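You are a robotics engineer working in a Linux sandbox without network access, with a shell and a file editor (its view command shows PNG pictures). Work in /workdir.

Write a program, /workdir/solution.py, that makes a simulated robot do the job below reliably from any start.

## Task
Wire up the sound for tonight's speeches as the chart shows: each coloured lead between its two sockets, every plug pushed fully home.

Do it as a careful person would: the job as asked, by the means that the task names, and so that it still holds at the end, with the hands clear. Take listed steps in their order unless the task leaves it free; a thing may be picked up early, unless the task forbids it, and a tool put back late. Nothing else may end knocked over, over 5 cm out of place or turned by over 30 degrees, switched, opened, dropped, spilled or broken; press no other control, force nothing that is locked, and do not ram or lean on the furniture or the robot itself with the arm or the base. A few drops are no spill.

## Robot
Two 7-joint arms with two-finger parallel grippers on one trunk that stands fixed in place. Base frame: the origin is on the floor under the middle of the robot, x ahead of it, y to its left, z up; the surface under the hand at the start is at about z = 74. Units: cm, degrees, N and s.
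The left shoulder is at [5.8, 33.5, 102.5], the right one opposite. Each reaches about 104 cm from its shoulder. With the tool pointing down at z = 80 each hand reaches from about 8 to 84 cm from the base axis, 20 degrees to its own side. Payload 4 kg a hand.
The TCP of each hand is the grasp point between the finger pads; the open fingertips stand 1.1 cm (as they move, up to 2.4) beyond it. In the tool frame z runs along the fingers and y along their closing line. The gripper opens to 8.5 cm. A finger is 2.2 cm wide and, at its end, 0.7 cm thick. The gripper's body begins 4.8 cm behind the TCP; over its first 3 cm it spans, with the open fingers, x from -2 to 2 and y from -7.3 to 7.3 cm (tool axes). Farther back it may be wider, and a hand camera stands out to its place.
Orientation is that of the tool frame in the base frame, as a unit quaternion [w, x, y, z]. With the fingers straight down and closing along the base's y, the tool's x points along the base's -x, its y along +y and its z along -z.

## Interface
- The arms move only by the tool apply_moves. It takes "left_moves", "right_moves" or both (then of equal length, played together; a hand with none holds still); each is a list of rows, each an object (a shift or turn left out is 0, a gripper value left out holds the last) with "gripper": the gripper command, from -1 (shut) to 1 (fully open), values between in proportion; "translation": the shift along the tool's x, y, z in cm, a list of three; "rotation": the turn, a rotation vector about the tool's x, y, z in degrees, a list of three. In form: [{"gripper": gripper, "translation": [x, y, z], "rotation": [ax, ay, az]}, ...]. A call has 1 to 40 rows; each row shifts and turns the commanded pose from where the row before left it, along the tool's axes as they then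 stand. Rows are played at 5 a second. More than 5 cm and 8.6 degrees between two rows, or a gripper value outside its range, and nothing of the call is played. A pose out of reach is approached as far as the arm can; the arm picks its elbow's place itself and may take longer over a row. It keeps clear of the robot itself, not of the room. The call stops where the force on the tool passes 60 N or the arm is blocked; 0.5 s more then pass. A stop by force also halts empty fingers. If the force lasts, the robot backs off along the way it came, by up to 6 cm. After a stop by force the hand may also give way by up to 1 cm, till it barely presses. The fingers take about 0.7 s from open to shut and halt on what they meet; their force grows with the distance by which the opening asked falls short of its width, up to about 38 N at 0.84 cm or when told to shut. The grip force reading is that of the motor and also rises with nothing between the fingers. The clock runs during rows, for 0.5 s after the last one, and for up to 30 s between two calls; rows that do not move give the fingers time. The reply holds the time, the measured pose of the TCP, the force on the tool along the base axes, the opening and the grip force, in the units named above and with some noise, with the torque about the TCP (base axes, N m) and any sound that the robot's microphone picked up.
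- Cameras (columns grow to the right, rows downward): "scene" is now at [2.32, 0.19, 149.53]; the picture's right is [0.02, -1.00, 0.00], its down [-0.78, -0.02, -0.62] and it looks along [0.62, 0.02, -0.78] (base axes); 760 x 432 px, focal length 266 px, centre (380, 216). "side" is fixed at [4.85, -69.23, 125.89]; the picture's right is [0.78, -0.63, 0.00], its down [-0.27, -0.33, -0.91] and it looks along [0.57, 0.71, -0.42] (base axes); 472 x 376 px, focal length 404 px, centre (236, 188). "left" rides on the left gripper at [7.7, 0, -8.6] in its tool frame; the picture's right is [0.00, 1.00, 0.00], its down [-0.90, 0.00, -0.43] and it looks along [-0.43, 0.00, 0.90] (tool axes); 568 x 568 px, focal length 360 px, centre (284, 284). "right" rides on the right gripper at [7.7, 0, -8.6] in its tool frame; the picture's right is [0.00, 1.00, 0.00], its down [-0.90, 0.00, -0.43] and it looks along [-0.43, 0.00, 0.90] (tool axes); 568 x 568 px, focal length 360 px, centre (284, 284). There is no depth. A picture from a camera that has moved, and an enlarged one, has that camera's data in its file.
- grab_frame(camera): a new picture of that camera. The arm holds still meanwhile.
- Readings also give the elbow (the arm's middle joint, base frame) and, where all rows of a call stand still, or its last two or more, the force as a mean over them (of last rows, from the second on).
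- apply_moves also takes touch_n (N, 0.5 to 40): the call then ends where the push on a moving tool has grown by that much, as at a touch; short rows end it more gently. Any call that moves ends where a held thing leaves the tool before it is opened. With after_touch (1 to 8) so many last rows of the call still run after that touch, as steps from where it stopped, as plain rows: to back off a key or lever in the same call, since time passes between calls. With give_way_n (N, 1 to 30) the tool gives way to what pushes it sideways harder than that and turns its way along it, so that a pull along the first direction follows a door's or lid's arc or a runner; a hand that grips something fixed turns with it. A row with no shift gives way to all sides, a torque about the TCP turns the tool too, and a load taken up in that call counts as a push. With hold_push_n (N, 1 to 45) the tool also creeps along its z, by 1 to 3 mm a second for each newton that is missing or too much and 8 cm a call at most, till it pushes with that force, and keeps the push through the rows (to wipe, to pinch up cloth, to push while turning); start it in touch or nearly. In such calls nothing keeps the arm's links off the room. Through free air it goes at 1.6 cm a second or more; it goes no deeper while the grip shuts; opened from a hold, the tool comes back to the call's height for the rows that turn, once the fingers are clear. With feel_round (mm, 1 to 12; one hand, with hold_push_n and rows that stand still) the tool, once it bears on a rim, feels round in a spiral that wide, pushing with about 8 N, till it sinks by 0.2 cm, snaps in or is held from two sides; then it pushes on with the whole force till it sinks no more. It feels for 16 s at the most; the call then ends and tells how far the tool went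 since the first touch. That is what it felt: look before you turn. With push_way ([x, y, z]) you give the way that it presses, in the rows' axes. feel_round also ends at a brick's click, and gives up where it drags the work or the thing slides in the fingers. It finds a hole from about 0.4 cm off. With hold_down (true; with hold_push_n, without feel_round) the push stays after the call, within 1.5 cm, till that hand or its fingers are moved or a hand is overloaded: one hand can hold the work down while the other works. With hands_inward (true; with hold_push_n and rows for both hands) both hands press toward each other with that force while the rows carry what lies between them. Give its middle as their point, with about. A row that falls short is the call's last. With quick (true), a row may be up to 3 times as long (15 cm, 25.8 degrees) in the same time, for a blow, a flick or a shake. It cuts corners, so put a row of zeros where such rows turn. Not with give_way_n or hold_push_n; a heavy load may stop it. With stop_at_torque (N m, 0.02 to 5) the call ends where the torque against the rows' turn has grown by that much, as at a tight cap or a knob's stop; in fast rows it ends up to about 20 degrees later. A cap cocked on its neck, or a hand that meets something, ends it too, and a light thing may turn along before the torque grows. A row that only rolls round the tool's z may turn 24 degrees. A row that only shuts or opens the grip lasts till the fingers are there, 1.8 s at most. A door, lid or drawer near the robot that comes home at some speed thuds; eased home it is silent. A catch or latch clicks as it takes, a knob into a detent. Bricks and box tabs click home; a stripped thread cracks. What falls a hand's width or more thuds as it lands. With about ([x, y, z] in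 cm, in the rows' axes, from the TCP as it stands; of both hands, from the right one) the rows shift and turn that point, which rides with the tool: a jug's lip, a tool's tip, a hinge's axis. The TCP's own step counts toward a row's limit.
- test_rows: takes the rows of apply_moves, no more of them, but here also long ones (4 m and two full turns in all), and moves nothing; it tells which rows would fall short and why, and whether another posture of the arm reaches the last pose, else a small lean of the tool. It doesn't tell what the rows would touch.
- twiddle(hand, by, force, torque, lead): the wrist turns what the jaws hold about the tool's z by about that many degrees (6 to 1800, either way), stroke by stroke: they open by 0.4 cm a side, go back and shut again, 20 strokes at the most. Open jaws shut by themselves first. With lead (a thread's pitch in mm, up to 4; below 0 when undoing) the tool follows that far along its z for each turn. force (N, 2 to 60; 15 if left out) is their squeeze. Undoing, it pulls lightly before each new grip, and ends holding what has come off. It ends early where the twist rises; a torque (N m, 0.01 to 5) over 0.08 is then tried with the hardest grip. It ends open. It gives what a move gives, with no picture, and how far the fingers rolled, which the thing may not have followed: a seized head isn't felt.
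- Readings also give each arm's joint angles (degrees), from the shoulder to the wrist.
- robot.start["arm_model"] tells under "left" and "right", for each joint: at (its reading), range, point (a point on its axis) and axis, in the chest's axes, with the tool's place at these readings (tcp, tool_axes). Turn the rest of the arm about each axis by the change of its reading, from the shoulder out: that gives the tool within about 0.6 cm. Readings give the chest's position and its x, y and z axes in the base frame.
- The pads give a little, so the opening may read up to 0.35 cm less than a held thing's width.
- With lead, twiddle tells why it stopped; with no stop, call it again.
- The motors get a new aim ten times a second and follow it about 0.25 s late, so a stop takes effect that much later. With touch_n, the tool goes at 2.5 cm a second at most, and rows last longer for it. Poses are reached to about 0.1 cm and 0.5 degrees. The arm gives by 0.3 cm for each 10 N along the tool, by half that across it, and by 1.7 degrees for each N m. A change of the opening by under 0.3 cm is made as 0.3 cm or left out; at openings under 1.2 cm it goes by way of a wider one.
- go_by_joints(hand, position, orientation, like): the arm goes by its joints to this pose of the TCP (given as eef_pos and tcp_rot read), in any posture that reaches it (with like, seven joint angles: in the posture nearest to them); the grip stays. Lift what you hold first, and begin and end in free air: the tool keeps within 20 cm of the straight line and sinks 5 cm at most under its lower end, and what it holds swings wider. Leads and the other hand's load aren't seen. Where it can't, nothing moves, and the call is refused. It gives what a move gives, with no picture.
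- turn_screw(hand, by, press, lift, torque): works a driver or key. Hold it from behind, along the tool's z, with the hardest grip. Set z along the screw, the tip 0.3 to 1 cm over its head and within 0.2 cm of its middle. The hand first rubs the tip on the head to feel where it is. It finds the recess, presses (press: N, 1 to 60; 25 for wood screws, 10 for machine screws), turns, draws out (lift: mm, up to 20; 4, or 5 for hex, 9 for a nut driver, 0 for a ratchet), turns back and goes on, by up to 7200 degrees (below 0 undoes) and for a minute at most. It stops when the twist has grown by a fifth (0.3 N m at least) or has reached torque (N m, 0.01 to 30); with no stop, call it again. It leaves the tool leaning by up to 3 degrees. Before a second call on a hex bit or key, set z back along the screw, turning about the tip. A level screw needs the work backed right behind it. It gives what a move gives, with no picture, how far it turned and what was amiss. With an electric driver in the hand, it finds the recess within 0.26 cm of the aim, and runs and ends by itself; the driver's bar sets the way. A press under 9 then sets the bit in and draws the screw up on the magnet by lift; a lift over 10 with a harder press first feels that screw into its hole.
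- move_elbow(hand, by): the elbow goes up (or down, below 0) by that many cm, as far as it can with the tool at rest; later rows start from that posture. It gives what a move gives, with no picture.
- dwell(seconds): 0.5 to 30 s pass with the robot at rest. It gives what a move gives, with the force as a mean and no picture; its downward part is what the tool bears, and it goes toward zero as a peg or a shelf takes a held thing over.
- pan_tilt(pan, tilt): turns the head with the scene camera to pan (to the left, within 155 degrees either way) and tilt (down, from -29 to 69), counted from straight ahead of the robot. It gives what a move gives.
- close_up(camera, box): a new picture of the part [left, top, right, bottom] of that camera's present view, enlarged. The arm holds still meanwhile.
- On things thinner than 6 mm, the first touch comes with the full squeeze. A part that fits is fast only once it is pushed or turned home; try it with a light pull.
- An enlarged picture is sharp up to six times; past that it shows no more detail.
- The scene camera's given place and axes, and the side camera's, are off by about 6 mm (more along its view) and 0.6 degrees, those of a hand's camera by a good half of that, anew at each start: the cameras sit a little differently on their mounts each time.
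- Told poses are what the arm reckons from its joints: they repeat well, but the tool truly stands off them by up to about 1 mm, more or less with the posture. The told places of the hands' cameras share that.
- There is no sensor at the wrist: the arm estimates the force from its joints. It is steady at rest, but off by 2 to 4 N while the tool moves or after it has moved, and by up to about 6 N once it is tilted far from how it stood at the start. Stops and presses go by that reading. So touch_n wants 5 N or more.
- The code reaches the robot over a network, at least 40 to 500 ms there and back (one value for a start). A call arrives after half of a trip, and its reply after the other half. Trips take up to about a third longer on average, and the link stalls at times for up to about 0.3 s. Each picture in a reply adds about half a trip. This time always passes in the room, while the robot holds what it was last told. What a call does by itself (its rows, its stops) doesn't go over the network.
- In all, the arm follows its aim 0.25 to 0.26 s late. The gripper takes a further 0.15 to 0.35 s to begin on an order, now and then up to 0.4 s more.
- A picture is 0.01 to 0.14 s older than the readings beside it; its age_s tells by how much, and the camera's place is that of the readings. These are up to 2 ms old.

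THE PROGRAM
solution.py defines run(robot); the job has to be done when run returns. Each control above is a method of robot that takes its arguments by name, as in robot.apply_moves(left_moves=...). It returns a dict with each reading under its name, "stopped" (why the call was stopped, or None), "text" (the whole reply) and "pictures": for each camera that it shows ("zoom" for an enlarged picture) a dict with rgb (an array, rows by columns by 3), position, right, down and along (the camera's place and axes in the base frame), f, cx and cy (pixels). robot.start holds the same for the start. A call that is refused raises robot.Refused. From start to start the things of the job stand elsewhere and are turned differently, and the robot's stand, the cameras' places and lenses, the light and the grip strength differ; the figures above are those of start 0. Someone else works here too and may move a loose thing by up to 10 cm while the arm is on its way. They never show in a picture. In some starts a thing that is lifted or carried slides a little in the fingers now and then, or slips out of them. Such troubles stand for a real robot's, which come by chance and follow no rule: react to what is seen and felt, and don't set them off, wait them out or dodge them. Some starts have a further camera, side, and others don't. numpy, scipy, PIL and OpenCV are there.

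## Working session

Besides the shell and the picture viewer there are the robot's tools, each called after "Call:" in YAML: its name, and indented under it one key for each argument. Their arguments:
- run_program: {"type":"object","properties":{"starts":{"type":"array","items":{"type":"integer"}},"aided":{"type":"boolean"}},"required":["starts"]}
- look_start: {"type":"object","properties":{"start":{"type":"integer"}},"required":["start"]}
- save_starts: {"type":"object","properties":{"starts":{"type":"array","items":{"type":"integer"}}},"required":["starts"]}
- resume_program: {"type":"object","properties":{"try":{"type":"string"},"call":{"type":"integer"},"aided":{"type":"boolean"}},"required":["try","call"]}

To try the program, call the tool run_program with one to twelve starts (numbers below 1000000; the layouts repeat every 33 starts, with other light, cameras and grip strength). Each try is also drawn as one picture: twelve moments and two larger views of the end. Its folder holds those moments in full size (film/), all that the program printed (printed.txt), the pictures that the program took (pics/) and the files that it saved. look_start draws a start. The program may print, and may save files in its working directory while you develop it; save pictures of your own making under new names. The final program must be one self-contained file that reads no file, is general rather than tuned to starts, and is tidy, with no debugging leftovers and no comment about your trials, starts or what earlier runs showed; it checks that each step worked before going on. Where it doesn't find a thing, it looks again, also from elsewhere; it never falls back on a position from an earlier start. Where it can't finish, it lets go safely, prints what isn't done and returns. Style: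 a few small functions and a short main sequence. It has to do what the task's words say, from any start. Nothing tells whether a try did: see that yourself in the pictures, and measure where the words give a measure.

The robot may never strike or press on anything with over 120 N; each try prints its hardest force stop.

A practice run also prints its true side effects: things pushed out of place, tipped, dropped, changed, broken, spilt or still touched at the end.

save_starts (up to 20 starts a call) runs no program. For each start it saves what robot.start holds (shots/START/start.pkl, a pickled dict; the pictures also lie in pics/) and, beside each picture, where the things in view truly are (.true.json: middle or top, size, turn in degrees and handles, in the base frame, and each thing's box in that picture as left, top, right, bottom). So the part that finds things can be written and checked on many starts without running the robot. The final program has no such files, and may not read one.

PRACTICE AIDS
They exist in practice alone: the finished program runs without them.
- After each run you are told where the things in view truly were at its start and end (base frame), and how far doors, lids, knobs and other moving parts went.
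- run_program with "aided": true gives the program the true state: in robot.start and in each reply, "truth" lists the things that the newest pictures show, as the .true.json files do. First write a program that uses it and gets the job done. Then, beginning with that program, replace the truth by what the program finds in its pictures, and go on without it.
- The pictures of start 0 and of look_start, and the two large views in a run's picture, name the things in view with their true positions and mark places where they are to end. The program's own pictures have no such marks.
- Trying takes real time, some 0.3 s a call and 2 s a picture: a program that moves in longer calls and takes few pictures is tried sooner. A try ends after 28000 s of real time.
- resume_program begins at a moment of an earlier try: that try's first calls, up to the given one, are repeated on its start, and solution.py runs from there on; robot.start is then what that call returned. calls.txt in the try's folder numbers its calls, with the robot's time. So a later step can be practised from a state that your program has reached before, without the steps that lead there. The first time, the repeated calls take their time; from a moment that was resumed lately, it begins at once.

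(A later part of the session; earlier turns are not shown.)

```bash
cd /workdir && cat src/d_map.py src/z_dev.py exp1.py m.py dv.py t3.py
```

```text
# ---------------------------------------------------------------- leads on the table

Plug = namedtuple("Plug", "colour front axis")  # middle of the body's front face; the way the pin points
Cord = namedtuple("Cord", "points way distance")  # places on a cord; way and distance to one of its ends


def classify(ratio):
    """Lead labels for colours given as a ratio to the bare table's."""
    hue, saturation, value = cv2.split(cv2.cvtColor(ratio.astype(np.float32), cv2.COLOR_RGB2HSV))
    labels = np.zeros(hue.shape, np.uint8)
    for colour, kind in KINDS.items():
        if kind.hue:
            labels[(hue_gap(hue, colour) < 20) & (saturation > 0.33) & (value > 0.45)] = LABEL[colour]
        else:
            labels[(ratio.min(2) > 1.14) & (saturation < 0.2)] = LABEL[colour]
    return labels


def bare_table(image, valid):
    """The image as it would be without the leads, shadows included."""
    def smooth(layer):
        return cv2.blur(cv2.blur(layer.astype(np.float32), (35, 35)), (35, 35))

    ground = overall = np.median(image[valid], 0)
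    for brightest in (1.25, 1.12, 1.08):
        _, saturation, value = cv2.split(cv2.cvtColor(image / ground, cv2.COLOR_RGB2HSV))
        bare = valid & (saturation < 0.12) & (value < brightest) & (value > 0.4)
        ground = (smooth(image * bare[..., None]) + 0.01 * overall) / (smooth(bare)[..., None] + 0.01)
    return ground


def patch(start, end, inner, outer, step=0.15):
    """Points along + 1j * across that fill two strips, one on each side of an axis."""
    across = np.linspace(inner, outer, 2 + int((outer - inner) / step))
    return np.add.outer(np.linspace(start, end, 2 + int((end - start) / step)), 1j * np.r_[across, -across]).ravel()


class Map:
    """Which lead covers each cell of a piece of the table, and the plugs that lie there."""

    METAL, UNSEEN = 6, 7

    def __init__(self, bench, image, grid):
        self.grid, self.corner = grid, grid[0, 0]
        self.axes = unit(np.array([grid[1, 0], grid[0, 1]]) - self.corner)
        valid = image.any(2) & (bench.depth(grid) > 0.6) & (bench.margin(grid) > 0.5)
        ground = bare_table(image, valid)
        self.grey = np.median(ground[valid], 0)
        self.labels = np.where(valid, cv2.medianBlur(classify(image / ground), 3), self.UNSEEN)
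        self.plugs = {}
        for colour in reversed(KINDS):  # white comes last, as the other plugs' pins shine white
            self.plugs[colour] = self.find_plugs(colour)
            for plug in self.plugs[colour]:
                pin = self.cells(plug.front, plug.axis, patch(0.1, KINDS[colour].pin + 0.3, 0, 0.4, 0.05))
                self.labels[pin] = np.where(self.labels[pin] > LABEL["white"], self.labels[pin], self.METAL)

    def flat(self, vector):
        return complex(*(self.axes @ vector))

    def cells(self, origin, axis, shape):
        at = (self.flat(origin - self.corner) + self.flat(axis) * shape) / CELL
        return tuple(np.clip(np.rint(v).astype(int), 0, n - 1) for v, n in zip((at.real, at.imag), self.labels.shape))

    def clutter(self, origin, axis, shape, ignore):
        """The share of a patch on which lies anything but the named lead."""
        return 1 - np.isin(self.labels[self.cells(origin, axis, shape)], (0, self.UNSEEN, LABEL.get(ignore, 0))).mean()

    def find_plugs(self, colour):
        own = self.labels == LABEL[colour]
        bulk = cv2.blur(own.astype(np.float32), (11, 11))
        found = []
        for _ in range(5):
            seed = self.grid[np.unravel_index(bulk.argmax(), bulk.shape)]
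            if bulk.max() < 0.72:
                break
            score, plug = self.fit_plug(colour, own, seed)
            middle = plug.front - plug.axis * BODY / 2
            if score > 0.55 and all(np.linalg.norm(middle - other) > 1.1 for _, _, other in found):
                found.append((score, plug, middle))
            bulk[self.cells(plug.front, plug.axis, patch(-BODY - SLEEVE, 0.3, 0, 0.8, 0.05))] = 0
            bulk[self.cells(seed, X, patch(-1, 1, 0, 1, 0.05))] = 0
        return [plug for _, plug, _ in sorted(found, key=lambda entry: -entry[0])[:2]]

    def fit_plug(self, colour, own, seed):
        """Lay a plug's outline over a thick spot of its colour."""
        radius, half = KINDS[colour].radius, BODY / 2
        outside = cv2.GaussianBlur(own.astype(np.float32), (0, 0), 1.2)
        inside = cv2.GaussianBlur(np.where(own, 1, 0.4 * (self.labels > 0)).astype(np.float32), (0, 0), 1.2)
        zones = [(inside, 0.8, patch(0.1 - half, half - 0.1, 0.1, radius - 0.1, 0.25)),
                 (inside, 0.25, patch(-half - 1.8, -half - 0.3, 0.03, 0.1, 0.25)),
                 (outside, -0.35, patch(-half - 0.8, half, radius + 0.15, radius + 0.35, 0.25)),
                 (outside, -0.35, patch(half + 0.15, half + 0.8, 0.1, radius, 0.25))]
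        place, turn = self.flat(seed - self.corner), 0.0
        for shifts, turns in ((np.arange(-1.5, 1.6, 0.25), np.arange(0, 360, 10)),
                              (np.arange(-0.25, 0.26, 0.05), np.arange(-8, 9, 1))):
            places = (place + np.add.outer(shifts, 1j * shifts)).ravel()
            ways = np.exp(1j * np.radians(turn + turns))
            score = 0
            for layer, weight, shape in zones:
                at = (places[:, None, None] + ways[:, None] * shape) / CELL
                score = score + weight * ndimage.map_coordinates(layer, [at.real, at.imag], order=1).mean(2)
            i, j = np.unravel_index(score.argmax(), score.shape)
            place, turn = places[i], turn + turns[j]
        axis = heading(turn)[:2] @ self.axes
        return score.max(), Plug(colour, self.corner + [place.real, place.imag] @ self.axes + axis * half, axis)

    def cord(self, colour, start):
        """Follow a lead from its place nearest to start, also where other leads cover it."""
        own = self.labels == LABEL[colour]
        cells = np.argwhere(own)
        _, group, count = np.unique(cells // 6 @ [10000, 1], return_inverse=True, return_counts=True)
        points = np.stack([np.bincount(group, v) / count for v in self.grid[own].T], 1)[count >= 6]
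        if len(points) < 8:
            raise Setback(f"the {colour} lead is not in sight")
        near = cdist(points, self.grid[own]) < 0.7
        points = near @ self.grid[own] / near.sum(1, keepdims=True)
        gaps = cdist(points, points) + 1e-6
        reach = dijkstra(np.where(gaps < 5, gaps, 0), indices=np.linalg.norm(points - start, axis=1).argmin())
        joined = np.isfinite(reach)
        points, reach, gaps = points[joined], reach[joined], gaps[joined][:, joined]
        pull = (gaps < 1.6) * (reach[:, None] - reach)
        return Cord(points, unit(pull @ points - pull.sum(1, keepdims=True) * points), reach)



import pickle as _pickle, time as _time
np.set_printoptions(precision=2, suppress=True, linewidth=200)
_out = open("out.txt", "w"); _log = []; _state = {"n": 0, "tag": "", "truth": None, "t0": _time.time()}
def note(*a):
    print(f"[{_state['n']}]", *[round(float(v), 2) if isinstance(v, (float, np.floating)) else v for v in a], file=_out, flush=True)
def keep(tag, **k): _log.append(dict(k, tag=tag, n=_state["n"], truth=_state["truth"]))
def truth(colour):
    return [(t["centre"], t["yaw"], t["tilt"]) for t in _state["truth"] or [] if t["name"] == colour + " plug"]
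def shot(tag, im): cv2.imwrite(f"{_state['n']:04d}_{tag}.jpg", np.clip(im, 0, 255).astype(np.uint8)[:, :, ::-1])
class _Proxy:
    def __init__(s, robot): s._r = robot; s.start = robot.start; s.Refused = robot.Refused
    def __getattr__(s, name):
        def call(**k):
            r = getattr(s._r, name)(**k); _state["n"] += 1
            if r.get("truth"): _state["truth"] = r["truth"]
            if name == "apply_moves":
                h = "left" if "left_moves" in k else "right"
                R = Rotation.from_quat(np.roll(r[h + "_tcp_rot"], -1)).as_matrix()
                extra = [l[:120] for l in r["text"].split("\n") if not l.startswith(("left", "right", "chest", "head ", "clock", "stopped in"))]
                print(f"   {_state['n']} t{r['clock']} {h[0]} {len(k[h + '_moves'])}r", *[f"{a}={v}" for a, v in k.items() if not isinstance(v, list)], r[h + "_eef_pos"],
                      f"y{yaw_of(-R[:, 0]):.1f} t{np.degrees(np.arcsin(-R[2, 0])):.1f} F", r[h + "_wrist_force"], "g", r[h + "_finger_gap"],
                      ("STOP " + r["stopped"][15:110]) if r["stopped"] else "", *extra, file=_out, flush=True)
            return r
        return call
_run = run
def run(robot):
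    try: _run(_Proxy(robot))
    finally:
        note("END real", round(_time.time() - _state["t0"]))
        _pickle.dump(_log, open("log.pkl", "wb"))
def run(robot):
    sounds=[]; arms=[Arm(robot,n,sounds) for n in SIDE]; head=Camera(robot,'scene')
    for a in arms: a.flip_wrist(); a.park()
    bench,wiring=get_bearings(robot,head,arms); note(wiring,bench.yaw,bench.front_edge,bench.ends)
    im,g,_=bench.top_view(head); m=Map(bench,im,g); head.picture()
    for c in KINDS: note(c,[(p.front+p.axis*(KINDS[c].pin-4)/2,round(yaw_of(p.axis))) for p in m.plugs[c]],truth(c))
    a=arms[1]
    for tilt,gap in ((0,1.6),(0,0),(10,2.4),(18,2.4)):
        a.go(np.array([50,-45,78.]),attitude(-90,tilt),gap=gap); a.move(np.array([50,-45,75.5]),step=.2,touch_n=6); note('table',tilt,gap,a.pose()[0])
        a.shift(Z*3)
    for colour,k,tilt in (('blue',9,10),('red',7,18)):
        kind=KINDS[colour]; p=min(m.plugs[colour],key=lambda p:p.front[1])
        a.go(p.front+p.axis*2+Z*11,attitude(yaw_of(p.axis)),gap=6); pic=a.camera.picture(); keep('look',pic=pic)
        t=np.arange(-9,9,CELL); g=sheet(p.front,-X,t,-Y,t); mm=Map(bench,flatten([pic],g),g); p=mm.plugs[colour][0]
        note(p.front+p.axis*(kind.pin-4)/2,yaw_of(p.axis),truth(colour))
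        R=attitude(yaw_of(p.axis),tilt); tip=p.front-p.axis*1.8; tip[2]=TABLE+.1+1.1*np.sin(np.radians(tilt)); tcp=tip-R[:,2]*FINGERTIP
        a.go(tcp+Z*2,R,gap=2.4); a.settle(tcp+Z*2,R); a.move(tcp-Z*.5,step=.25,touch_n=6); a.shift(Z*.08); a.grip(0)
        at,Rm=a.pose(); f=p.front.copy(); f[2]=TABLE+kind.radius; front=(f-at)@Rm; front[1]=0; axis=p.axis@Rm; axis[1]=0; note('held',front,axis)
        def see(tag):
            v=a.camera.picture(); at,Rm=a.pose()
            z=a.camera.close_up(v,[at+Rm@(front+axis*u+Y*w) for u in (-4.6,kind.pin+2) for w in (-1,1)]); keep(tag,pic=z,colour=colour,pose=a.pose(),front=front,axis=axis)
            note(tag,at+Rm@(front+axis*(kind.pin-4)/2),truth(colour))
        a.shift(Z*5); see('held')
        S=a.sockets[k]; R=attitude(bench.yaw,tilt); pt=front+axis*kind.pin
        a.go(S-bench.inward*6+Z*2.5-R@pt,R,step=2); see('held')
        a.go(S-bench.inward*1.5-R@pt,R,step=1); see('held')
        for off in ((.2,0),(.1,0),(0,.2),(0,-.2),(0,.1),(0,-.1),(0,0)):
            q=S-bench.inward*.3-R@pt+[0,*off]; a.go(q,R,step=.5); a.settle(q,R,pt,.04); 
            at,Rm=a.pose(); note('aligned',off,at+Rm@pt-S)
            a.shift(bench.inward*1.0,step=.15); at,Rm=a.pose(); note('pushed',at+Rm@pt-S,a.read('wrist_force'),truth(colour))
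            a.shift(-bench.inward*2,step=.4)
        see('held')
        q=S-bench.inward*.3-R@pt+[0,.2,.2]; a.go(q,R,step=.5)
        a.play([{}]*3,feel_round=4,hold_push_n=12,push_way=(bench.inward@R).tolist(),about=pt.tolist()); at,Rm=a.pose(); note('felt',at+Rm@pt-S,truth(colour))
        for i in range(16):
            a.shift(bench.inward*.35,step=.2); at,Rm=a.pose(); note('home',at+Rm@front-S,a.read('wrist_force'),truth(colour)[-1],sounds[-1:])
            if a.read('wrist_force')[0]<-45: break
        see('home'); a.shift(-bench.inward*1.5,step=.3); a.grip(2.6); a.shift(Z*6-bench.inward*2); note(truth(colour)); a.shift(Z*4-bench.inward*6)
    a.park(); shot('top',bench.top_view(head)[0])
import sys,cv2
from mont import mont
# m.py out ncols scale files...
out,n,s=sys.argv[1],int(sys.argv[2]),float(sys.argv[3])
ims=[]
for f in sys.argv[4:]:
    im=cv2.imread(f)[:,:,::-1].copy()
    if s!=1: im=cv2.resize(im,None,fx=s,fy=s,interpolation=cv2.INTER_AREA if s<1 else cv2.INTER_CUBIC)
    cv2.putText(im,f.split('/')[-1][:-4],(3,12),0,.45,(255,0,255),1); ims.append(im)
mont(ims,n,'v/'+out+'.png')
import glob,pickle,time
from mont import mont
import numpy as np,cv2
np.set_printoptions(precision=2,suppress=True,linewidth=200)
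PAL=np.array([[70,70,70],[255,255,255],[255,220,0],[255,30,30],[0,200,60],[40,130,255],[170,120,170],[0,0,0]],np.uint8)
def draw(m):
    im=PAL[m.labels].copy()
    for c,ps in m.plugs.items():
        for p in ps:
            r,cc=m.cells(p.front,p.axis,np.array([.7j,-3+.7j,-3-.7j,-.7j,1.5]))
            cv2.polylines(im,[np.c_[cc,r].astype(np.int32)],True,(255,0,255),1)
    return im
from dv import *
for f in ('a_head','c_sockets','d_map'): exec(open(f'src/{f}.py').read())
class H:
    def __init__(s,L): s.L=L; s.q=[]
    def picture(s): return s.L[0]['pic']
    def close_up(s,v,p): return s.q.pop(0)
ims=[]
for d in sorted(glob.glob('runs/007*')):
    L=pickle.load(open(d+'/log.pkl','rb')); h=H(L); T=[L[3]['pic'],L[4]['pic']]; h.q=(T if '20' in d else [L[1]['pic']]*2)+T+T
    S,pics=spot_sockets(h,65); b=Bench(S); b.find_edges(h); t=time.time()
    im,g,_=b.top_view(h); m=Map(b,im,g); print(d,round(b.front_edge,1),np.array(b.ends),[len(v) for v in m.plugs.values()],round(time.time()-t,1),[round(float(m.cord(c,v[0].front).distance.max())) for c,v in m.plugs.items()])
    ims.append(draw(m)[40:,80:-80])
mont(ims,2,'v/a.png')
```

```bash
cd /workdir && cut -c1-230 runs/008_start8/out.txt | sed -n 60,135p
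```

```text
   70 t113.1 r 3r [43.05, -18.58, 78.41] y-85.0 t10.4 F [-1.9, -1.2, 1.4] g 2.4 
   71 t113.8 r 1r [43.03, -18.67, 78.57] y-85.0 t10.2 F [-1.7, -1.4, 0.6] g 2.4 
   72 t114.6 r 1r [42.96, -18.68, 78.65] y-85.0 t10.2 F [-1.6, -1.3, 0.5] g 2.4 
   73 t115.4 r 1r [42.97, -18.68, 78.64] y-85.0 t10.2 F [-1.7, -1.4, 0.5] g 2.4 
   74 t118.0 r 11r touch_n=6 [42.99, -18.63, 76.55] y-84.9 t10.2 F [-2.1, -0.1, 1.9] g 2.4 STOP 10 (right hand): the force on the tool changed by as much as was asked; the commanded pose now 
   75 t118.8 r 1r [43.03, -18.64, 76.68] y-85.0 t10.2 F [-2.1, 0.1, 0.7] g 2.4 
   76 t120.0 r 1r [43.04, -18.64, 76.69] y-85.0 t10.2 F [-2.0, 0.1, 0.7] g 1.2 
[76] held [-1.82  0.    2.45] [-0.98  0.    0.18]
   77 t121.1 r 2r [43.0, -18.65, 81.67] y-85.0 t10.2 F [-2.0, -0.9, -2.0] g 1.2 
[79] held [ 43.08 -19.57  79.58] [([38.0, 34.6, 74.6], -175.0, 90), ([43.0, -19.5, 79.6], 5.0, 90)]
   80 t124.8 r 15r [55.04, -36.13, 81.64] y-0.4 t10.3 F [-2.2, 0.0, -1.1] g 1.24 
[82] held [ 55.97 -36.13  79.55] [([39.7, 10.4, 74.6], 5.0, 90), ([55.8, -36.3, 79.6], 89.0, 90)]
   83 t126.8 r 6r [59.54, -36.1, 79.13] y-0.1 t10.0 F [-3.1, 0.4, -1.6] g 1.24 
[85] held [ 60.46 -36.11  77.04] [([39.9, 9.5, 74.6], 33.0, 90), ([60.3, -36.2, 77.1], 88.0, 90)]
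   86 t128.2 r 3r [60.74, -35.93, 79.18] y-0.1 t10.0 F [-4.7, -0.8, -1.7] g 1.24 
   87 t129.0 r 1r [60.74, -35.95, 79.06] y-0.1 t10.1 F [-4.3, -0.7, -1.1] g 1.24 
   88 t129.7 r 1r [60.74, -35.92, 79.16] y-0.1 t10.1 F [-3.9, -0.8, -1.7] g 1.24 
   89 t130.5 r 1r [60.75, -35.83, 79.05] y-0.1 t10.1 F [-3.6, -1.3, -1.3] g 1.24 
   90 t131.3 r 1r [60.63, -35.94, 79.18] y-0.1 t10.1 F [-2.6, -0.3, -1.7] g 1.24 
   91 t132.0 r 1r [60.76, -35.87, 79.04] y-0.1 t10.0 F [-2.5, -0.5, -1.3] g 1.2 
   92 t132.8 r 1r [60.76, -35.93, 79.14] y-0.1 t10.1 F [-2.4, -0.3, -1.4] g 1.2 
[92] aligned (0.2, 0) [-0.26  0.16  0.04]
   93 t134.7 r 7r [61.12, -35.9, 79.17] y-0.1 t9.4 F [-17.6, -2.0, 2.6] g 1.2 
[93] pushed [0.08 0.19 0.02] [-17.6  -2.    2.6] [([39.9, 9.2, 74.6], 177.0, 90), ([61.8, -36.0, 77.1], 85.0, 89)]
   94 t136.3 r 5r [59.7, -35.9, 79.15] y-0.1 t10.1 F [-1.2, -0.9, -1.4] g 1.2 
   95 t137.5 r 3r [60.74, -36.06, 79.2] y-0.1 t10.0 F [-2.5, -0.7, -0.6] g 1.2 
   96 t138.2 r 1r [60.76, -35.97, 79.12] y-0.1 t10.1 F [-2.4, -1.1, 0.3] g 1.2 
   97 t139.0 r 1r [60.75, -35.98, 79.12] y-0.1 t10.1 F [-2.4, -1.1, 0.3] g 1.2 
   98 t139.8 r 1r [60.67, -35.96, 79.1] y-0.1 t10.1 F [-1.8, -1.2, 0.1] g 1.2 
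   99 t140.5 r 1r [60.64, -36.15, 79.09] y-0.1 t10.0 F [-1.4, -0.5, 0.8] g 1.2 
   100 t141.3 r 1r [60.79, -35.89, 79.1] y-0.1 t10.0 F [-2.0, -0.9, 0.5] g 1.2 
   101 t142.0 r 1r [60.79, -36.01, 79.1] y-0.1 t10.1 F [-1.9, -0.7, 0.8] g 1.2 
[101] aligned (0.1, 0) [-0.23  0.08 -0.  ]
   102 t144.0 r 7r [61.19, -36.04, 79.23] y-0.2 t9.5 F [-15.1, -3.2, 4.1] g 1.2 
[102] pushed [0.15 0.03 0.09] [-15.1  -3.2   4.1] [([39.9, 9.0, 74.6], 177.0, 90), ([61.9, -36.1, 77.1], 86.0, 89)]
   103 t145.6 r 5r [59.77, -36.02, 79.14] y-0.1 t10.1 F [-1.0, -0.7, 0.3] g 1.2 
   104 t146.7 r 3r [60.7, -36.14, 79.4] y-0.1 t10.0 F [-3.5, -1.4, 0.3] g 1.2 
   105 t147.5 r 1r [60.69, -36.15, 79.41] y-0.1 t10.1 F [-3.6, -1.4, 0.3] g 1.2 
   106 t148.3 r 1r [60.75, -36.03, 79.3] y-0.1 t10.0 F [-3.1, -2.5, 1.2] g 1.2 
   107 t149.0 r 1r [60.78, -36.17, 79.32] y-0.1 t10.1 F [-3.0, -1.9, 1.0] g 1.2 
   108 t149.8 r 1r [60.67, -36.05, 79.29] y-0.1 t10.1 F [-2.4, -2.5, 0.8] g 1.2 
   109 t150.6 r 1r [60.68, -36.06, 79.28] y-0.1 t10.1 F [-2.5, -2.5, 0.8] g 1.2 
   110 t151.4 r 1r [60.79, -36.19, 79.27] y-0.1 t10.0 F [-3.1, -2.1, 0.6] g 1.2 
[110] aligned (0, 0.2) [-0.23 -0.1   0.16]
   111 t153.4 r 7r [61.55, -36.12, 79.32] y-0.1 t9.8 F [-8.9, -2.3, 0.0] g 1.2 
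[111] pushed [ 0.52 -0.03  0.2 ] [-8.9 -2.3  0. ] [([39.9, 8.8, 74.6], 172.0, 90), ([62.2, -36.2, 77.2], 87.0, 90)]
   112 t155.0 r 5r [59.77, -36.09, 79.34] y-0.1 t10.1 F [-1.1, -1.4, -0.1] g 1.2 
   113 t156.1 r 3r [60.75, -36.1, 79.02] y-0.1 t10.0 F [-2.7, -0.8, 0.8] g 1.2 
   114 t156.9 r 1r [60.74, -36.11, 79.03] y-0.1 t10.1 F [-2.7, -0.9, 0.9] g 1.2 
   115 t157.7 r 1r [60.73, -36.1, 78.91] y-0.1 t10.1 F [-2.6, -0.7, 1.2] g 1.2 
[115] aligned (0, -0.2) [-0.29 -0.01 -0.19]
   116 t159.6 r 7r [61.1, -36.16, 78.97] y0.0 t9.3 F [-17.0, -2.0, 4.1] g 1.2 
[116] pushed [ 0.05 -0.07 -0.18] [-17.   -2.    4.1] [([39.9, 8.8, 74.6], 179.0, 90), ([61.8, -36.2, 76.9], 85.0, 89)]
   117 t161.2 r 5r [59.72, -36.15, 78.9] y-0.1 t10.1 F [-1.5, -1.5, -0.8] g 1.2 
   118 t162.4 r 3r [60.75, -36.11, 79.4] y-0.1 t10.0 F [-2.9, -2.1, -1.4] g 1.2 
   119 t163.1 r 1r [60.78, -36.14, 79.31] y-0.1 t10.1 F [-2.9, -2.2, -0.9] g 1.2 
   120 t163.9 r 1r [60.65, -36.1, 79.13] y-0.1 t10.1 F [-2.2, -2.1, -0.1] g 1.2 
   121 t164.6 r 1r [60.77, -36.13, 79.29] y-0.1 t10.1 F [-2.3, -1.9, -0.3] g 1.2 
   122 t165.4 r 1r [60.68, -36.12, 79.18] y-0.1 t10.1 F [-2.0, -1.9, -0.2] g 1.2 
   123 t166.2 r 1r [60.69, -36.11, 79.18] y-0.1 t10.1 F [-1.9, -1.8, -0.2] g 1.2 
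[123] aligned (0, 0.1) [-0.33 -0.02  0.08]
   124 t168.2 r 7r [61.2, -36.08, 79.25] y-0.1 t9.4 F [-14.4, -2.2, 2.5] g 1.2 
[124] pushed [0.16 0.01 0.1 ] [-14.4  -2.2   2.5] [([39.9, 8.8, 74.6], 166.0, 90), ([61.9, -36.2, 77.1], 86.0, 89)]
   125 t169.7 r 5r [59.74, -36.04, 79.19] y-0.1 t10.1 F [0.0, -1.5, -1.5] g 1.2 
   126 t170.9 r 3r [60.73, -36.19, 79.23] y-0.1 t10.0 F [-3.1, -0.2, -0.6] g 1.2 
   127 t171.6 r 1r [60.75, -36.02, 79.1] y-0.1 t10.1 F [-2.4, -0.6, 0.2] g 1.2 
   128 t172.4 r 1r [60.75, -36.18, 78.98] y-0.1 t10.0 F [-2.1, -0.1, 0.5] g 1.2 
   129 t173.1 r 1r [60.74, -36.04, 78.99] y-0.1 t10.0 F [-1.7, -0.5, 0.5] g 1.2 
   130 t174.1 r 1r [60.67, -36.07, 79.01] y-0.1 t10.1 F [-1.5, -0.8, 0.1] g 1.2 
   131 t174.8 r 1r [60.67, -36.07, 78.99] y-0.1 t10.1 F [-1.6, -0.9, 0.1] g 1.2 
   132 t175.6 r 1r [60.8, -36.2, 79.0] y-0.1 t10.0 F [-1.9, -0.4, 0.1] g 1.2 
[132] aligned (0, -0.1) [-0.22 -0.11 -0.11]
   133 t177.6 r 7r [61.13, -36.11, 79.14] y0.0 t9.5 F [-17.1, -1.4, 5.1] g 1.2 
[133] pushed [ 0.09 -0.02  0.  ] [-17.1  -1.4   5.1] [([39.9, 8.8, 74.6], 170.0, 90), ([61.8, -36.2, 77.0], 86.0, 89)]
   134 t179.1 r 5r [59.78, -36.19, 79.08] y-0.1 t10.1 F [-0.6, -0.1, -0.9] g 1.2 
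   135 t180.3 r 3r [60.79, -36.1, 79.33] y-0.1 t10.0 F [-3.0, -0.4, -1.8] g 1.2 
```

View /workdir/start0/pics/000_scene.png

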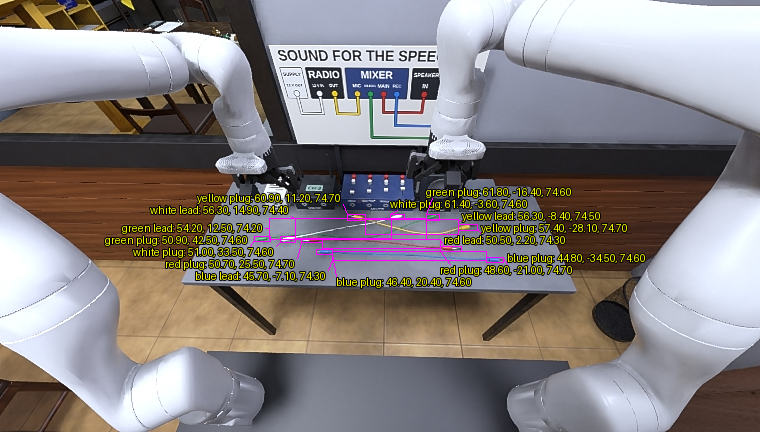

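```bash
cd /workdir && cut -c1-250 runs/008_start8/out.txt | grep -n "^\[" | sed -n '22,200p' | cut -c1-200
```

```text
94:[102] pushed [0.15 0.03 0.09] [-15.1  -3.2   4.1] [([39.9, 9.0, 74.6], 177.0, 90), ([61.9, -36.1, 77.1], 86.0, 89)]
103:[110] aligned (0, 0.2) [-0.23 -0.1   0.16]
105:[111] pushed [ 0.52 -0.03  0.2 ] [-8.9 -2.3  0. ] [([39.9, 8.8, 74.6], 172.0, 90), ([62.2, -36.2, 77.2], 87.0, 90)]
110:[115] aligned (0, -0.2) [-0.29 -0.01 -0.19]
112:[116] pushed [ 0.05 -0.07 -0.18] [-17.   -2.    4.1] [([39.9, 8.8, 74.6], 179.0, 90), ([61.8, -36.2, 76.9], 85.0, 89)]
120:[123] aligned (0, 0.1) [-0.33 -0.02  0.08]
122:[124] pushed [0.16 0.01 0.1 ] [-14.4  -2.2   2.5] [([39.9, 8.8, 74.6], 166.0, 90), ([61.9, -36.2, 77.1], 86.0, 89)]
131:[132] aligned (0, -0.1) [-0.22 -0.11 -0.11]
133:[133] pushed [ 0.09 -0.02  0.  ] [-17.1  -1.4   5.1] [([39.9, 8.8, 74.6], 170.0, 90), ([61.8, -36.2, 77.0], 86.0, 89)]
142:[141] aligned (0, 0) [-0.29  0.08 -0.11]
144:[142] pushed [ 0.08  0.05 -0.09] [-16.6  -1.8   2.8] [([39.9, 8.7, 74.6], 161.0, 90), ([61.8, -36.1, 77.0], 86.0, 89)]
146:[145] held [ 60.61 -36.07  77.06] [([39.9, 8.7, 74.6], 53.0, 90), ([60.4, -36.1, 77.0], 90.0, 90)]
149:[147] felt [ 0.99 -0.01  0.17] [([39.9, 8.6, 74.6], 168.0, 90), ([62.7, -36.2, 77.2], 86.0, 89)]
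151:[148] home [-0.4  -0.02  0.2 ] [-10.5  -1.3   1.8] ([62.7, -36.2, 77.2], 85.0, 89) []
153:[149] home [-0.17 -0.03  0.2 ] [-14.4  -1.2   3.3] ([63.0, -36.2, 77.2], 84.0, 89) []
155:[150] home [ 0.05 -0.02  0.2 ] [-18.7  -1.4   4.8] ([63.2, -36.2, 77.2], 84.0, 89) ['heard: snap']
157:[151] home [ 0.09 -0.02  0.14] [-23.6  -1.1   4. ] ([63.2, -36.2, 77.2], 89.0, 90) ['heard: snap']
159:[152] home [ 0.13 -0.03  0.08] [-28.7  -0.9   5.7] ([63.2, -36.2, 77.2], 91.0, 90) ['heard: snap']
161:[153] home [ 0.46 -0.02  0.02] [-29.4  -0.6   5.8] ([63.2, -36.2, 77.2], 91.0, 90) ['heard: snap']
163:[154] home [ 0.63 -0.03 -0.  ] [-31.5  -0.9   5.3] ([63.2, -36.2, 77.2], 90.0, 90) ['heard: snap']
165:[155] home [ 0.63 -0.04 -0.  ] [-40.1  -1.4   7.5] ([63.2, -36.2, 77.2], 90.0, 90) ['heard: snap']
167:[156] home [ 0.63 -0.03 -0.01] [-42.4   0.1   8.5] ([63.2, -36.2, 77.2], 89.0, 90) ['heard: snap']
169:[157] home [ 0.64 -0.03 -0.03] [-43.6   1.3  10.7] ([63.2, -36.2, 77.2], 89.0, 90) ['heard: snap']
171:[158] home [ 0.63 -0.03 -0.04] [-43.6   1.7  11.2] ([63.2, -36.2, 77.2], 88.0, 90) ['heard: snap']
173:[159] home [ 0.64 -0.04 -0.05] [-43.5   1.9  11.7] ([63.2, -36.2, 77.2], 87.0, 89) ['heard: snap']
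175:[160] home [ 0.63 -0.01 -0.05] [-43.6   2.1  11.9] ([63.2, -36.2, 77.2], 86.0, 89) ['heard: snap']
177:[161] home [ 0.63 -0.02 -0.07] [-43.4   2.3  12.4] ([63.2, -36.2, 77.2], 85.0, 89) ['heard: snap']
179:[162] home [ 0.63 -0.02 -0.07] [-43.3   2.7  12.7] ([63.2, -36.2, 77.2], 84.0, 89) ['heard: snap']
181:[163] home [ 0.62 -0.04 -0.1 ] [-6.8 -1.2  1.3] ([63.2, -36.2, 77.2], 83.0, 89) ['heard: snap']
182:[165] home [ 63.97 -36.14  77.08] [([39.9, 8.4, 74.6], 178.0, 90), ([63.2, -36.2, 77.2], 83.0, 89)]
186:[168] [([40.2, 8.5, 74.6], -174.0, 90), ([61.4, -37.0, 74.8], 55.0, 80)]
189:[171] [ 49.8  -17.61  74.5 ] -93.0 [([52.6, 29.0, 74.7], 176.0, 90), ([49.7, -17.5, 74.7], -3.0, 90)]
195:[176] held [-1.76  0.    2.83] [-0.95  0.    0.31]
197:[179] held [ 49.88 -17.61  79.77] [([52.6, 28.3, 74.7], 176.0, 90), ([49.9, -17.5, 79.8], -3.0, 90)]
199:[182] held [ 55.   -17.84  79.57] [([51.1, 20.7, 74.7], -14.0, 90), ([54.8, -17.9, 79.5], 91.0, 90)]
201:[185] held [ 59.49 -17.9   77.07] [([51.2, 20.5, 74.7], -13.0, 90), ([59.3, -18.0, 77.0], 91.0, 90)]
207:[190] aligned (0.2, 0) [-0.33  0.21 -0.02]
209:[191] pushed [ 0.14  0.24 -0.12] [-11.9  -1.6   1.8] [([51.2, 20.4, 74.7], -12.0, 90), ([61.0, -17.7, 76.9], 93.0, 91)]
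213:[194] aligned (0.1, 0) [-0.3   0.09  0.02]
215:[195] pushed [0.75 0.04 0.05] [-1.9 -1.9  1.4] [([51.1, 20.3, 74.7], -12.0, 90), ([61.6, -17.9, 77.1], 100.0, 92)]
224:[203] aligned (0, 0.2) [-0.32  0.03  0.19]
226:[204] pushed [0.7  0.01 0.22] [-2.5 -1.  -1.9] [([51.1, 20.2, 74.7], -12.0, 90), ([61.6, -18.0, 77.2], 90.0, 90)]
235:[212] aligned (0, -0.2) [-0.29  0.11 -0.28]
237:[213] pushed [ 0.14  0.11 -0.38] [-12.5  -2.4   2.8] [([51.1, 20.2, 74.7], -10.0, 90), ([61.0, -17.9, 76.7], 92.0, 90)]
246:[221] aligned (0, 0.1) [-0.24 -0.06  0.08]
248:[222] pushed [ 0.73 -0.02  0.13] [-3.3  0.3 -1.1] [([51.1, 20.2, 74.7], -11.0, 90), ([61.6, -18.0, 77.1], 96.0, 91)]
257:[230] aligned (0, -0.1) [-0.36  0.09 -0.11]
259:[231] pushed [0.68 0.01 0.02] [-2.5 -2.4  0. ] [([51.1, 20.2, 74.7], -11.0, 90), ([61.5, -17.9, 77.0], 106.0, 93)]
264:[235] aligned (0, 0) [-0.3   0.01  0.01]
266:[236] pushed [0.74 0.01 0.02] [-4.1 -1.7 -1.8] [([51.1, 20.1, 74.7], -11.0, 90), ([61.6, -18.0, 77.1], 105.0, 92)]
268:[239] held [ 59.75 -17.92  77.12] [([51.1, 20.1, 74.7], -12.0, 90), ([59.6, -18.0, 77.1], 104.0, 92)]
271:[241] felt [ 2.1  -0.02 -0.02] [([51.0, 19.9, 74.7], 14.0, 90), ([62.9, -18.0, 77.1], 96.0, 91)]
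273:[242] home [-0.88 -0.03  0.08] [-10.4  -1.6   1.6] ([62.9, -18.0, 77.1], 95.0, 91) ['heard: pop']
275:[243] home [-0.89 -0.02  0.06] [-15.7  -2.5   3.3] ([62.9, -18.0, 77.1], 95.0, 91) ['heard: pop']
277:[244] home [-0.85 -0.01  0.02] [-21.4  -3.7   5.1] ([62.9, -18.0, 77.1], 96.0, 92) ['heard: pop']
279:[245] home [-0.68 -0.03  0.01] [-25.5  -4.4   7.1] ([62.9, -18.0, 77.1], 96.0, 92) ['heard: pop']
281:[246] home [-0.53 -0.02 -0.  ] [-31.1  -4.6   7.8] ([62.9, -18.0, 77.1], 96.0, 92) ['heard: pop']
283:[247] home [-0.37 -0.03 -0.02] [-37.5  -5.5   7.2] ([62.9, -18.0, 77.1], 96.0, 92) ['heard: pop']
285:[248] home [-0.26 -0.02 -0.02] [-43.5  -6.6   8.2] ([62.9, -18.0, 77.1], 96.0, 92) ['heard: pop']
287:[249] home [-0.2  -0.01 -0.02] [-46.8  -7.5   9.5] ([62.9, -18.0, 77.1], 96.0, 92) ['heard: pop']
288:[251] home [ 63.85 -17.88  77.08] [([51.0, 19.8, 74.7], 16.0, 90), ([62.9, -18.0, 77.1], 96.0, 92)]
292:[254] [([51.0, 19.8, 74.7], 10.0, 90), ([62.9, -18.0, 77.1], 95.0, 91)]
296:[260] END real 432
```

```bash
cd /workdir && grep -n "feel_round" -A8 runs/008_start8/out.txt | cut -c1-330
```

```text
148:   147 t196.5 r 3r feel_round=4 hold_push_n=12 [62.04, -36.11, 79.32] y0.0 t9.3 F [-3.8, -0.8, -0.7] g 1.2 STOP 3 (right hand): it sank and bears again, or is held from two sides; the commanded pose is now t the right tool went since the first touch: [0.95, -0.21, -0.33]
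149-[147] felt [ 0.99 -0.01  0.17] [([39.9, 8.6, 74.6], 168.0, 90), ([62.7, -36.2, 77.2], 86.0, 89)]
150-   148 t197.4 r 2r [62.06, -36.11, 79.34] y0.0 t8.9 F [-10.5, -1.3, 1.8] g 1.2 
151-[148] home [-0.4  -0.02  0.2 ] [-10.5  -1.3   1.8] ([62.7, -36.2, 77.2], 85.0, 89) []
152-   149 t198.4 r 2r [62.29, -36.12, 79.35] y0.0 t8.8 F [-14.4, -1.2, 3.3] g 1.2 
153-[149] home [-0.17 -0.03  0.2 ] [-14.4  -1.2   3.3] ([63.0, -36.2, 77.2], 84.0, 89) []
154-   150 t199.3 r 2r [62.52, -36.11, 79.35] y0.0 t8.7 F [-18.7, -1.4, 4.8] g 1.2  heard: snap
155-[150] home [ 0.05 -0.02  0.2 ] [-18.7  -1.4   4.8] ([63.2, -36.2, 77.2], 84.0, 89) ['heard: snap']
156-   151 t200.3 r 2r [62.57, -36.12, 79.31] y0.1 t8.3 F [-23.6, -1.1, 4.0] g 1.2 
--
270:   241 t301.4 r 3r feel_round=4 hold_push_n=12 [61.18, -17.91, 79.4] y0.2 t16.1 F [-3.6, -0.5, -0.5] g 1.44 STOP 3 (right hand): it sank and bears again, or is held from two sides; the commanded pose is now t the right tool went since the first touch: [2.03, -0.32, -0.15] stops so far: 1
271-[241] felt [ 2.1  -0.02 -0.02] [([51.0, 19.9, 74.7], 14.0, 90), ([62.9, -18.0, 77.1], 96.0, 91)]
272-   242 t302.4 r 2r [61.2, -17.9, 79.41] y0.3 t15.9 F [-10.4, -1.6, 1.6] g 1.44  stops so far: 1
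273-[242] home [-0.88 -0.03  0.08] [-10.4  -1.6   1.6] ([62.9, -18.0, 77.1], 95.0, 91) ['heard: pop']
274-   243 t303.4 r 2r [61.22, -17.89, 79.41] y0.4 t15.3 F [-15.7, -2.5, 3.3] g 1.44  stops so far: 1
275-[243] home [-0.89 -0.02  0.06] [-15.7  -2.5   3.3] ([62.9, -18.0, 77.1], 95.0, 91) ['heard: pop']
276-   244 t304.3 r 2r [61.27, -17.88, 79.39] y0.5 t14.9 F [-21.4, -3.7, 5.1] g 1.4  stops so far: 1
277-[244] home [-0.85 -0.01  0.02] [-21.4  -3.7   5.1] ([62.9, -18.0, 77.1], 96.0, 92) ['heard: pop']
278-   245 t305.3 r 2r [61.46, -17.89, 79.39] y0.4 t14.6 F [-25.5, -4.4, 7.1] g 1.44  stops so far: 1
```

```bash
cd /workdir && sed -n '186,196p;269,296p' runs/008_start8/out.txt | cut -c1-200; ls runs/008_start8 runs/008_start8/pics | head -60; sed -n '238,243p' runs/008_start8/calls.txt | cut -c1-200
```

```text
[168] [([40.2, 8.5, 74.6], -174.0, 90), ([61.4, -37.0, 74.8], 55.0, 80)]
   169 t217.6 r 2r [53.88, -36.15, 89.21] y0.1 t2.5 F [-1.5, -0.8, -0.4] g 2.6  stops so far: 1
   170 t220.5 r 12r [49.85, -20.18, 85.44] y-93.0 t0.1 F [-1.2, -2.7, -1.6] g 6.0  stops so far: 1
[171] [ 49.8  -17.61  74.5 ] -93.0 [([52.6, 29.0, 74.7], 176.0, 90), ([49.7, -17.5, 74.7], -3.0, 90)]
   172 t221.9 r 3r [49.99, -15.64, 78.58] y-93.1 t18.2 F [-2.7, -3.3, 0.3] g 2.4  stops so far: 1
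   173 t222.7 r 1r [49.91, -15.59, 78.64] y-93.1 t18.1 F [-2.7, -2.4, 0.1] g 2.4  stops so far: 1
   174 t225.4 r 11r touch_n=6 [50.02, -15.57, 76.84] y-93.1 t18.1 F [-1.2, -1.8, 2.4] g 2.4 STOP 10 (right hand): the force on the tool changed by as much as was asked; the commanded pose now  stops s
   175 t226.1 r 1r [50.01, -15.57, 76.85] y-93.1 t18.0 F [-1.1, -1.7, 1.5] g 2.4  stops so far: 1
   176 t227.3 r 1r [50.02, -15.57, 76.85] y-93.1 t18.0 F [-1.0, -1.7, 1.1] g 1.44  stops so far: 1
[176] held [-1.76  0.    2.83] [-0.95  0.    0.31]
   177 t228.2 r 2r [49.99, -15.57, 81.92] y-93.1 t18.0 F [-1.6, -1.3, -2.1] g 1.44  stops so far: 1
   240 t293.9 r 3r [58.81, -17.59, 79.62] y-0.0 t18.1 F [-3.6, -1.6, -1.0] g 1.4  stops so far: 1
   241 t301.4 r 3r feel_round=4 hold_push_n=12 [61.18, -17.91, 79.4] y0.2 t16.1 F [-3.6, -0.5, -0.5] g 1.44 STOP 3 (right hand): it sank and bears again, or is held from two sides; the commanded pose 
[241] felt [ 2.1  -0.02 -0.02] [([51.0, 19.9, 74.7], 14.0, 90), ([62.9, -18.0, 77.1], 96.0, 91)]
   242 t302.4 r 2r [61.2, -17.9, 79.41] y0.3 t15.9 F [-10.4, -1.6, 1.6] g 1.44  stops so far: 1
[242] home [-0.88 -0.03  0.08] [-10.4  -1.6   1.6] ([62.9, -18.0, 77.1], 95.0, 91) ['heard: pop']
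   243 t303.4 r 2r [61.22, -17.89, 79.41] y0.4 t15.3 F [-15.7, -2.5, 3.3] g 1.44  stops so far: 1
[243] home [-0.89 -0.02  0.06] [-15.7  -2.5   3.3] ([62.9, -18.0, 77.1], 95.0, 91) ['heard: pop']
   244 t304.3 r 2r [61.27, -17.88, 79.39] y0.5 t14.9 F [-21.4, -3.7, 5.1] g 1.4  stops so far: 1
[244] home [-0.85 -0.01  0.02] [-21.4  -3.7   5.1] ([62.9, -18.0, 77.1], 96.0, 92) ['heard: pop']
   245 t305.3 r 2r [61.46, -17.89, 79.39] y0.4 t14.6 F [-25.5, -4.4, 7.1] g 1.44  stops so far: 1
[245] home [-0.68 -0.03  0.01] [-25.5  -4.4   7.1] ([62.9, -18.0, 77.1], 96.0, 92) ['heard: pop']
   246 t306.3 r 2r [61.58, -17.88, 79.35] y0.3 t15.3 F [-31.1, -4.6, 7.8] g 1.44  stops so far: 1
[246] home [-0.53 -0.02 -0.  ] [-31.1  -4.6   7.8] ([62.9, -18.0, 77.1], 96.0, 92) ['heard: pop']
   247 t307.2 r 2r [61.71, -17.89, 79.31] y0.3 t15.9 F [-37.5, -5.5, 7.2] g 1.44  stops so far: 1
[247] home [-0.37 -0.03 -0.02] [-37.5  -5.5   7.2] ([62.9, -18.0, 77.1], 96.0, 92) ['heard: pop']
   248 t308.2 r 2r [61.8, -17.88, 79.28] y0.3 t16.6 F [-43.5, -6.6, 8.2] g 1.44  stops so far: 1
[248] home [-0.26 -0.02 -0.02] [-43.5  -6.6   8.2] ([62.9, -18.0, 77.1], 96.0, 92) ['heard: pop']
   249 t309.2 r 2r [61.85, -17.87, 79.27] y0.2 t16.8 F [-46.8, -7.5, 9.5] g 1.44  stops so far: 1
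[249] home [-0.2  -0.01 -0.02] [-46.8  -7.5   9.5] ([62.9, -18.0, 77.1], 96.0, 92) ['heard: pop']
[251] home [ 63.85 -17.88  77.08] [([51.0, 19.8, 74.7], 16.0, 90), ([62.9, -18.0, 77.1], 96.0, 92)]
   252 t311.2 r 6r [61.96, -17.89, 79.27] y-0.1 t17.5 F [-16.7, -2.9, -1.9] g 1.44  stops so far: 1
   253 t312.8 r 1r [61.95, -17.9, 79.28] y-0.0 t17.5 F [-1.6, -1.6, -1.4] g 2.6  stops so far: 1
   254 t313.7 r 2r [60.49, -17.93, 85.39] y0.3 t16.2 F [-0.8, -0.4, -1.8] g 2.6  stops so far: 1
[254] [([51.0, 19.8, 74.7], 10.0, 90), ([62.9, -18.0, 77.1], 95.0, 91)]
   255 t314.9 r 2r [54.48, -17.92, 89.39] y0.3 t16.2 F [-0.9, -1.4, -2.1] g 2.6  stops so far: 1
   256 t315.6 r 1r [54.5, -17.89, 89.36] y0.3 t16.1 F [-0.8, -1.5, -2.0] g 2.6  stops so far: 1
   257 t318.4 r 11r [38.02, -55.05, 94.02] y0.3 t0.2 F [-1.0, -0.5, -0.9] g 2.6  stops so far: 1
[260] END real 432
runs/008_start8:
0260_top.jpg
calls.txt
film
film.png
log.pkl
out.txt
pics
printed.txt
solution.py

runs/008_start8/pics:
000_left.json
000_left.png
000_right.json
000_right.png
000_scene.json
000_scene.png
000_side.json
000_side.png
017_scene.json
017_scene.png
018_zoom.json
018_zoom.png
019_zoom.json
019_zoom.png
020_scene.json
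020_scene.png
021_zoom.json
021_zoom.png
023_left.json
023_left.png
026_left.json
026_left.png
028_left.json
028_left.png
031_left.json
031_left.png
033_left.json
033_left.png
036_left.json
036_left.png
038_left.json
038_left.png
043_right.json
043_right.png
046_right.json
046_right.png
048_right.json
048_right.png
050_right.json
050_right.png
053_right.json
053_right.png
055_right.json
055_right.png
057_right.json
057_right.png
061_scene.json
061_scene.png
238 292.6 s grab_frame
239 292.7 s close_up
240 293.9 s apply_moves
241 301.4 s apply_moves
242 302.4 s apply_moves
243 303.4 s apply_moves
```

```bash
cd /workdir && ls runs/008_start8/film; ls runs/008_start8/pics | tail -30; sed -n '150,185p' runs/008_start8/out.txt | grep -v "^\[" | cut -c1-150
```

```text
00_0s.png
01_42s.png
02_53s.png
03_77s.png
04_87s.png
05_106s.png
06_127s.png
07_160s.png
08_188s.png
09_232s.png
10_274s.png
11_319s.png
192_zoom.json
192_zoom.png
199_right.json
199_right.png
206_right.json
206_right.png
207_zoom.json
207_zoom.png
210_right.json
210_right.png
211_zoom.json
211_zoom.png
213_right.json
213_right.png
214_zoom.json
214_zoom.png
271_right.json
271_right.png
272_zoom.json
272_zoom.png
284_right.json
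284_right.png
285_zoom.json
285_zoom.png
292_scene.json
292_scene.png
293_zoom.json
293_zoom.png
294_zoom.json
294_zoom.png
   148 t197.4 r 2r [62.06, -36.11, 79.34] y0.0 t8.9 F [-10.5, -1.3, 1.8] g 1.2 
   149 t198.4 r 2r [62.29, -36.12, 79.35] y0.0 t8.8 F [-14.4, -1.2, 3.3] g 1.2 
   150 t199.3 r 2r [62.52, -36.11, 79.35] y0.0 t8.7 F [-18.7, -1.4, 4.8] g 1.2  heard: snap
   151 t200.3 r 2r [62.57, -36.12, 79.31] y0.1 t8.3 F [-23.6, -1.1, 4.0] g 1.2 
   152 t201.3 r 2r [62.64, -36.13, 79.27] y0.2 t7.6 F [-28.7, -0.9, 5.7] g 1.2 
   153 t202.2 r 2r [62.97, -36.12, 79.21] y0.2 t7.6 F [-29.4, -0.6, 5.8] g 1.2 
   154 t203.2 r 2r [63.15, -36.13, 79.2] y0.2 t7.3 F [-31.5, -0.9, 5.3] g 1.2 
   155 t204.2 r 2r [63.16, -36.13, 79.21] y0.1 t7.1 F [-40.1, -1.4, 7.5] g 1.2 
   156 t205.1 r 2r [63.18, -36.12, 79.22] y0.1 t6.7 F [-42.4, 0.1, 8.5] g 1.2 
   157 t206.1 r 2r [63.21, -36.12, 79.22] y0.1 t6.0 F [-43.6, 1.3, 10.7] g 1.2 
   158 t207.0 r 2r [63.23, -36.12, 79.23] y0.1 t5.4 F [-43.6, 1.7, 11.2] g 1.2 
   159 t208.0 r 2r [63.25, -36.12, 79.24] y0.1 t4.9 F [-43.5, 1.9, 11.7] g 1.2 
   160 t209.0 r 2r [63.27, -36.1, 79.26] y0.1 t4.2 F [-43.6, 2.1, 11.9] g 1.2 
   161 t209.9 r 2r [63.3, -36.1, 79.27] y0.1 t3.6 F [-43.4, 2.3, 12.4] g 1.2 
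   162 t210.9 r 2r [63.32, -36.1, 79.28] y0.1 t3.1 F [-43.3, 2.7, 12.7] g 1.2 
   163 t212.4 r 2r [63.34, -36.11, 79.28] y0.0 t2.3 F [-6.8, -1.2, 1.3] g 1.2 STOP 2 (right hand): the arm was blocked (hand on something outside); th
   166 t214.3 r 6r [61.9, -36.11, 79.15] y0.1 t2.3 F [-0.2, -1.5, -1.2] g 1.2  heard: pop stops so far: 1
   167 t215.5 r 1r [61.91, -36.13, 79.19] y0.1 t2.3 F [-0.6, -1.6, -1.2] g 2.6  stops so far: 1
   168 t216.4 r 2r [59.85, -36.16, 85.29] y0.1 t2.5 F [-1.1, -0.2, -1.6] g 2.6  stops so far: 1
```

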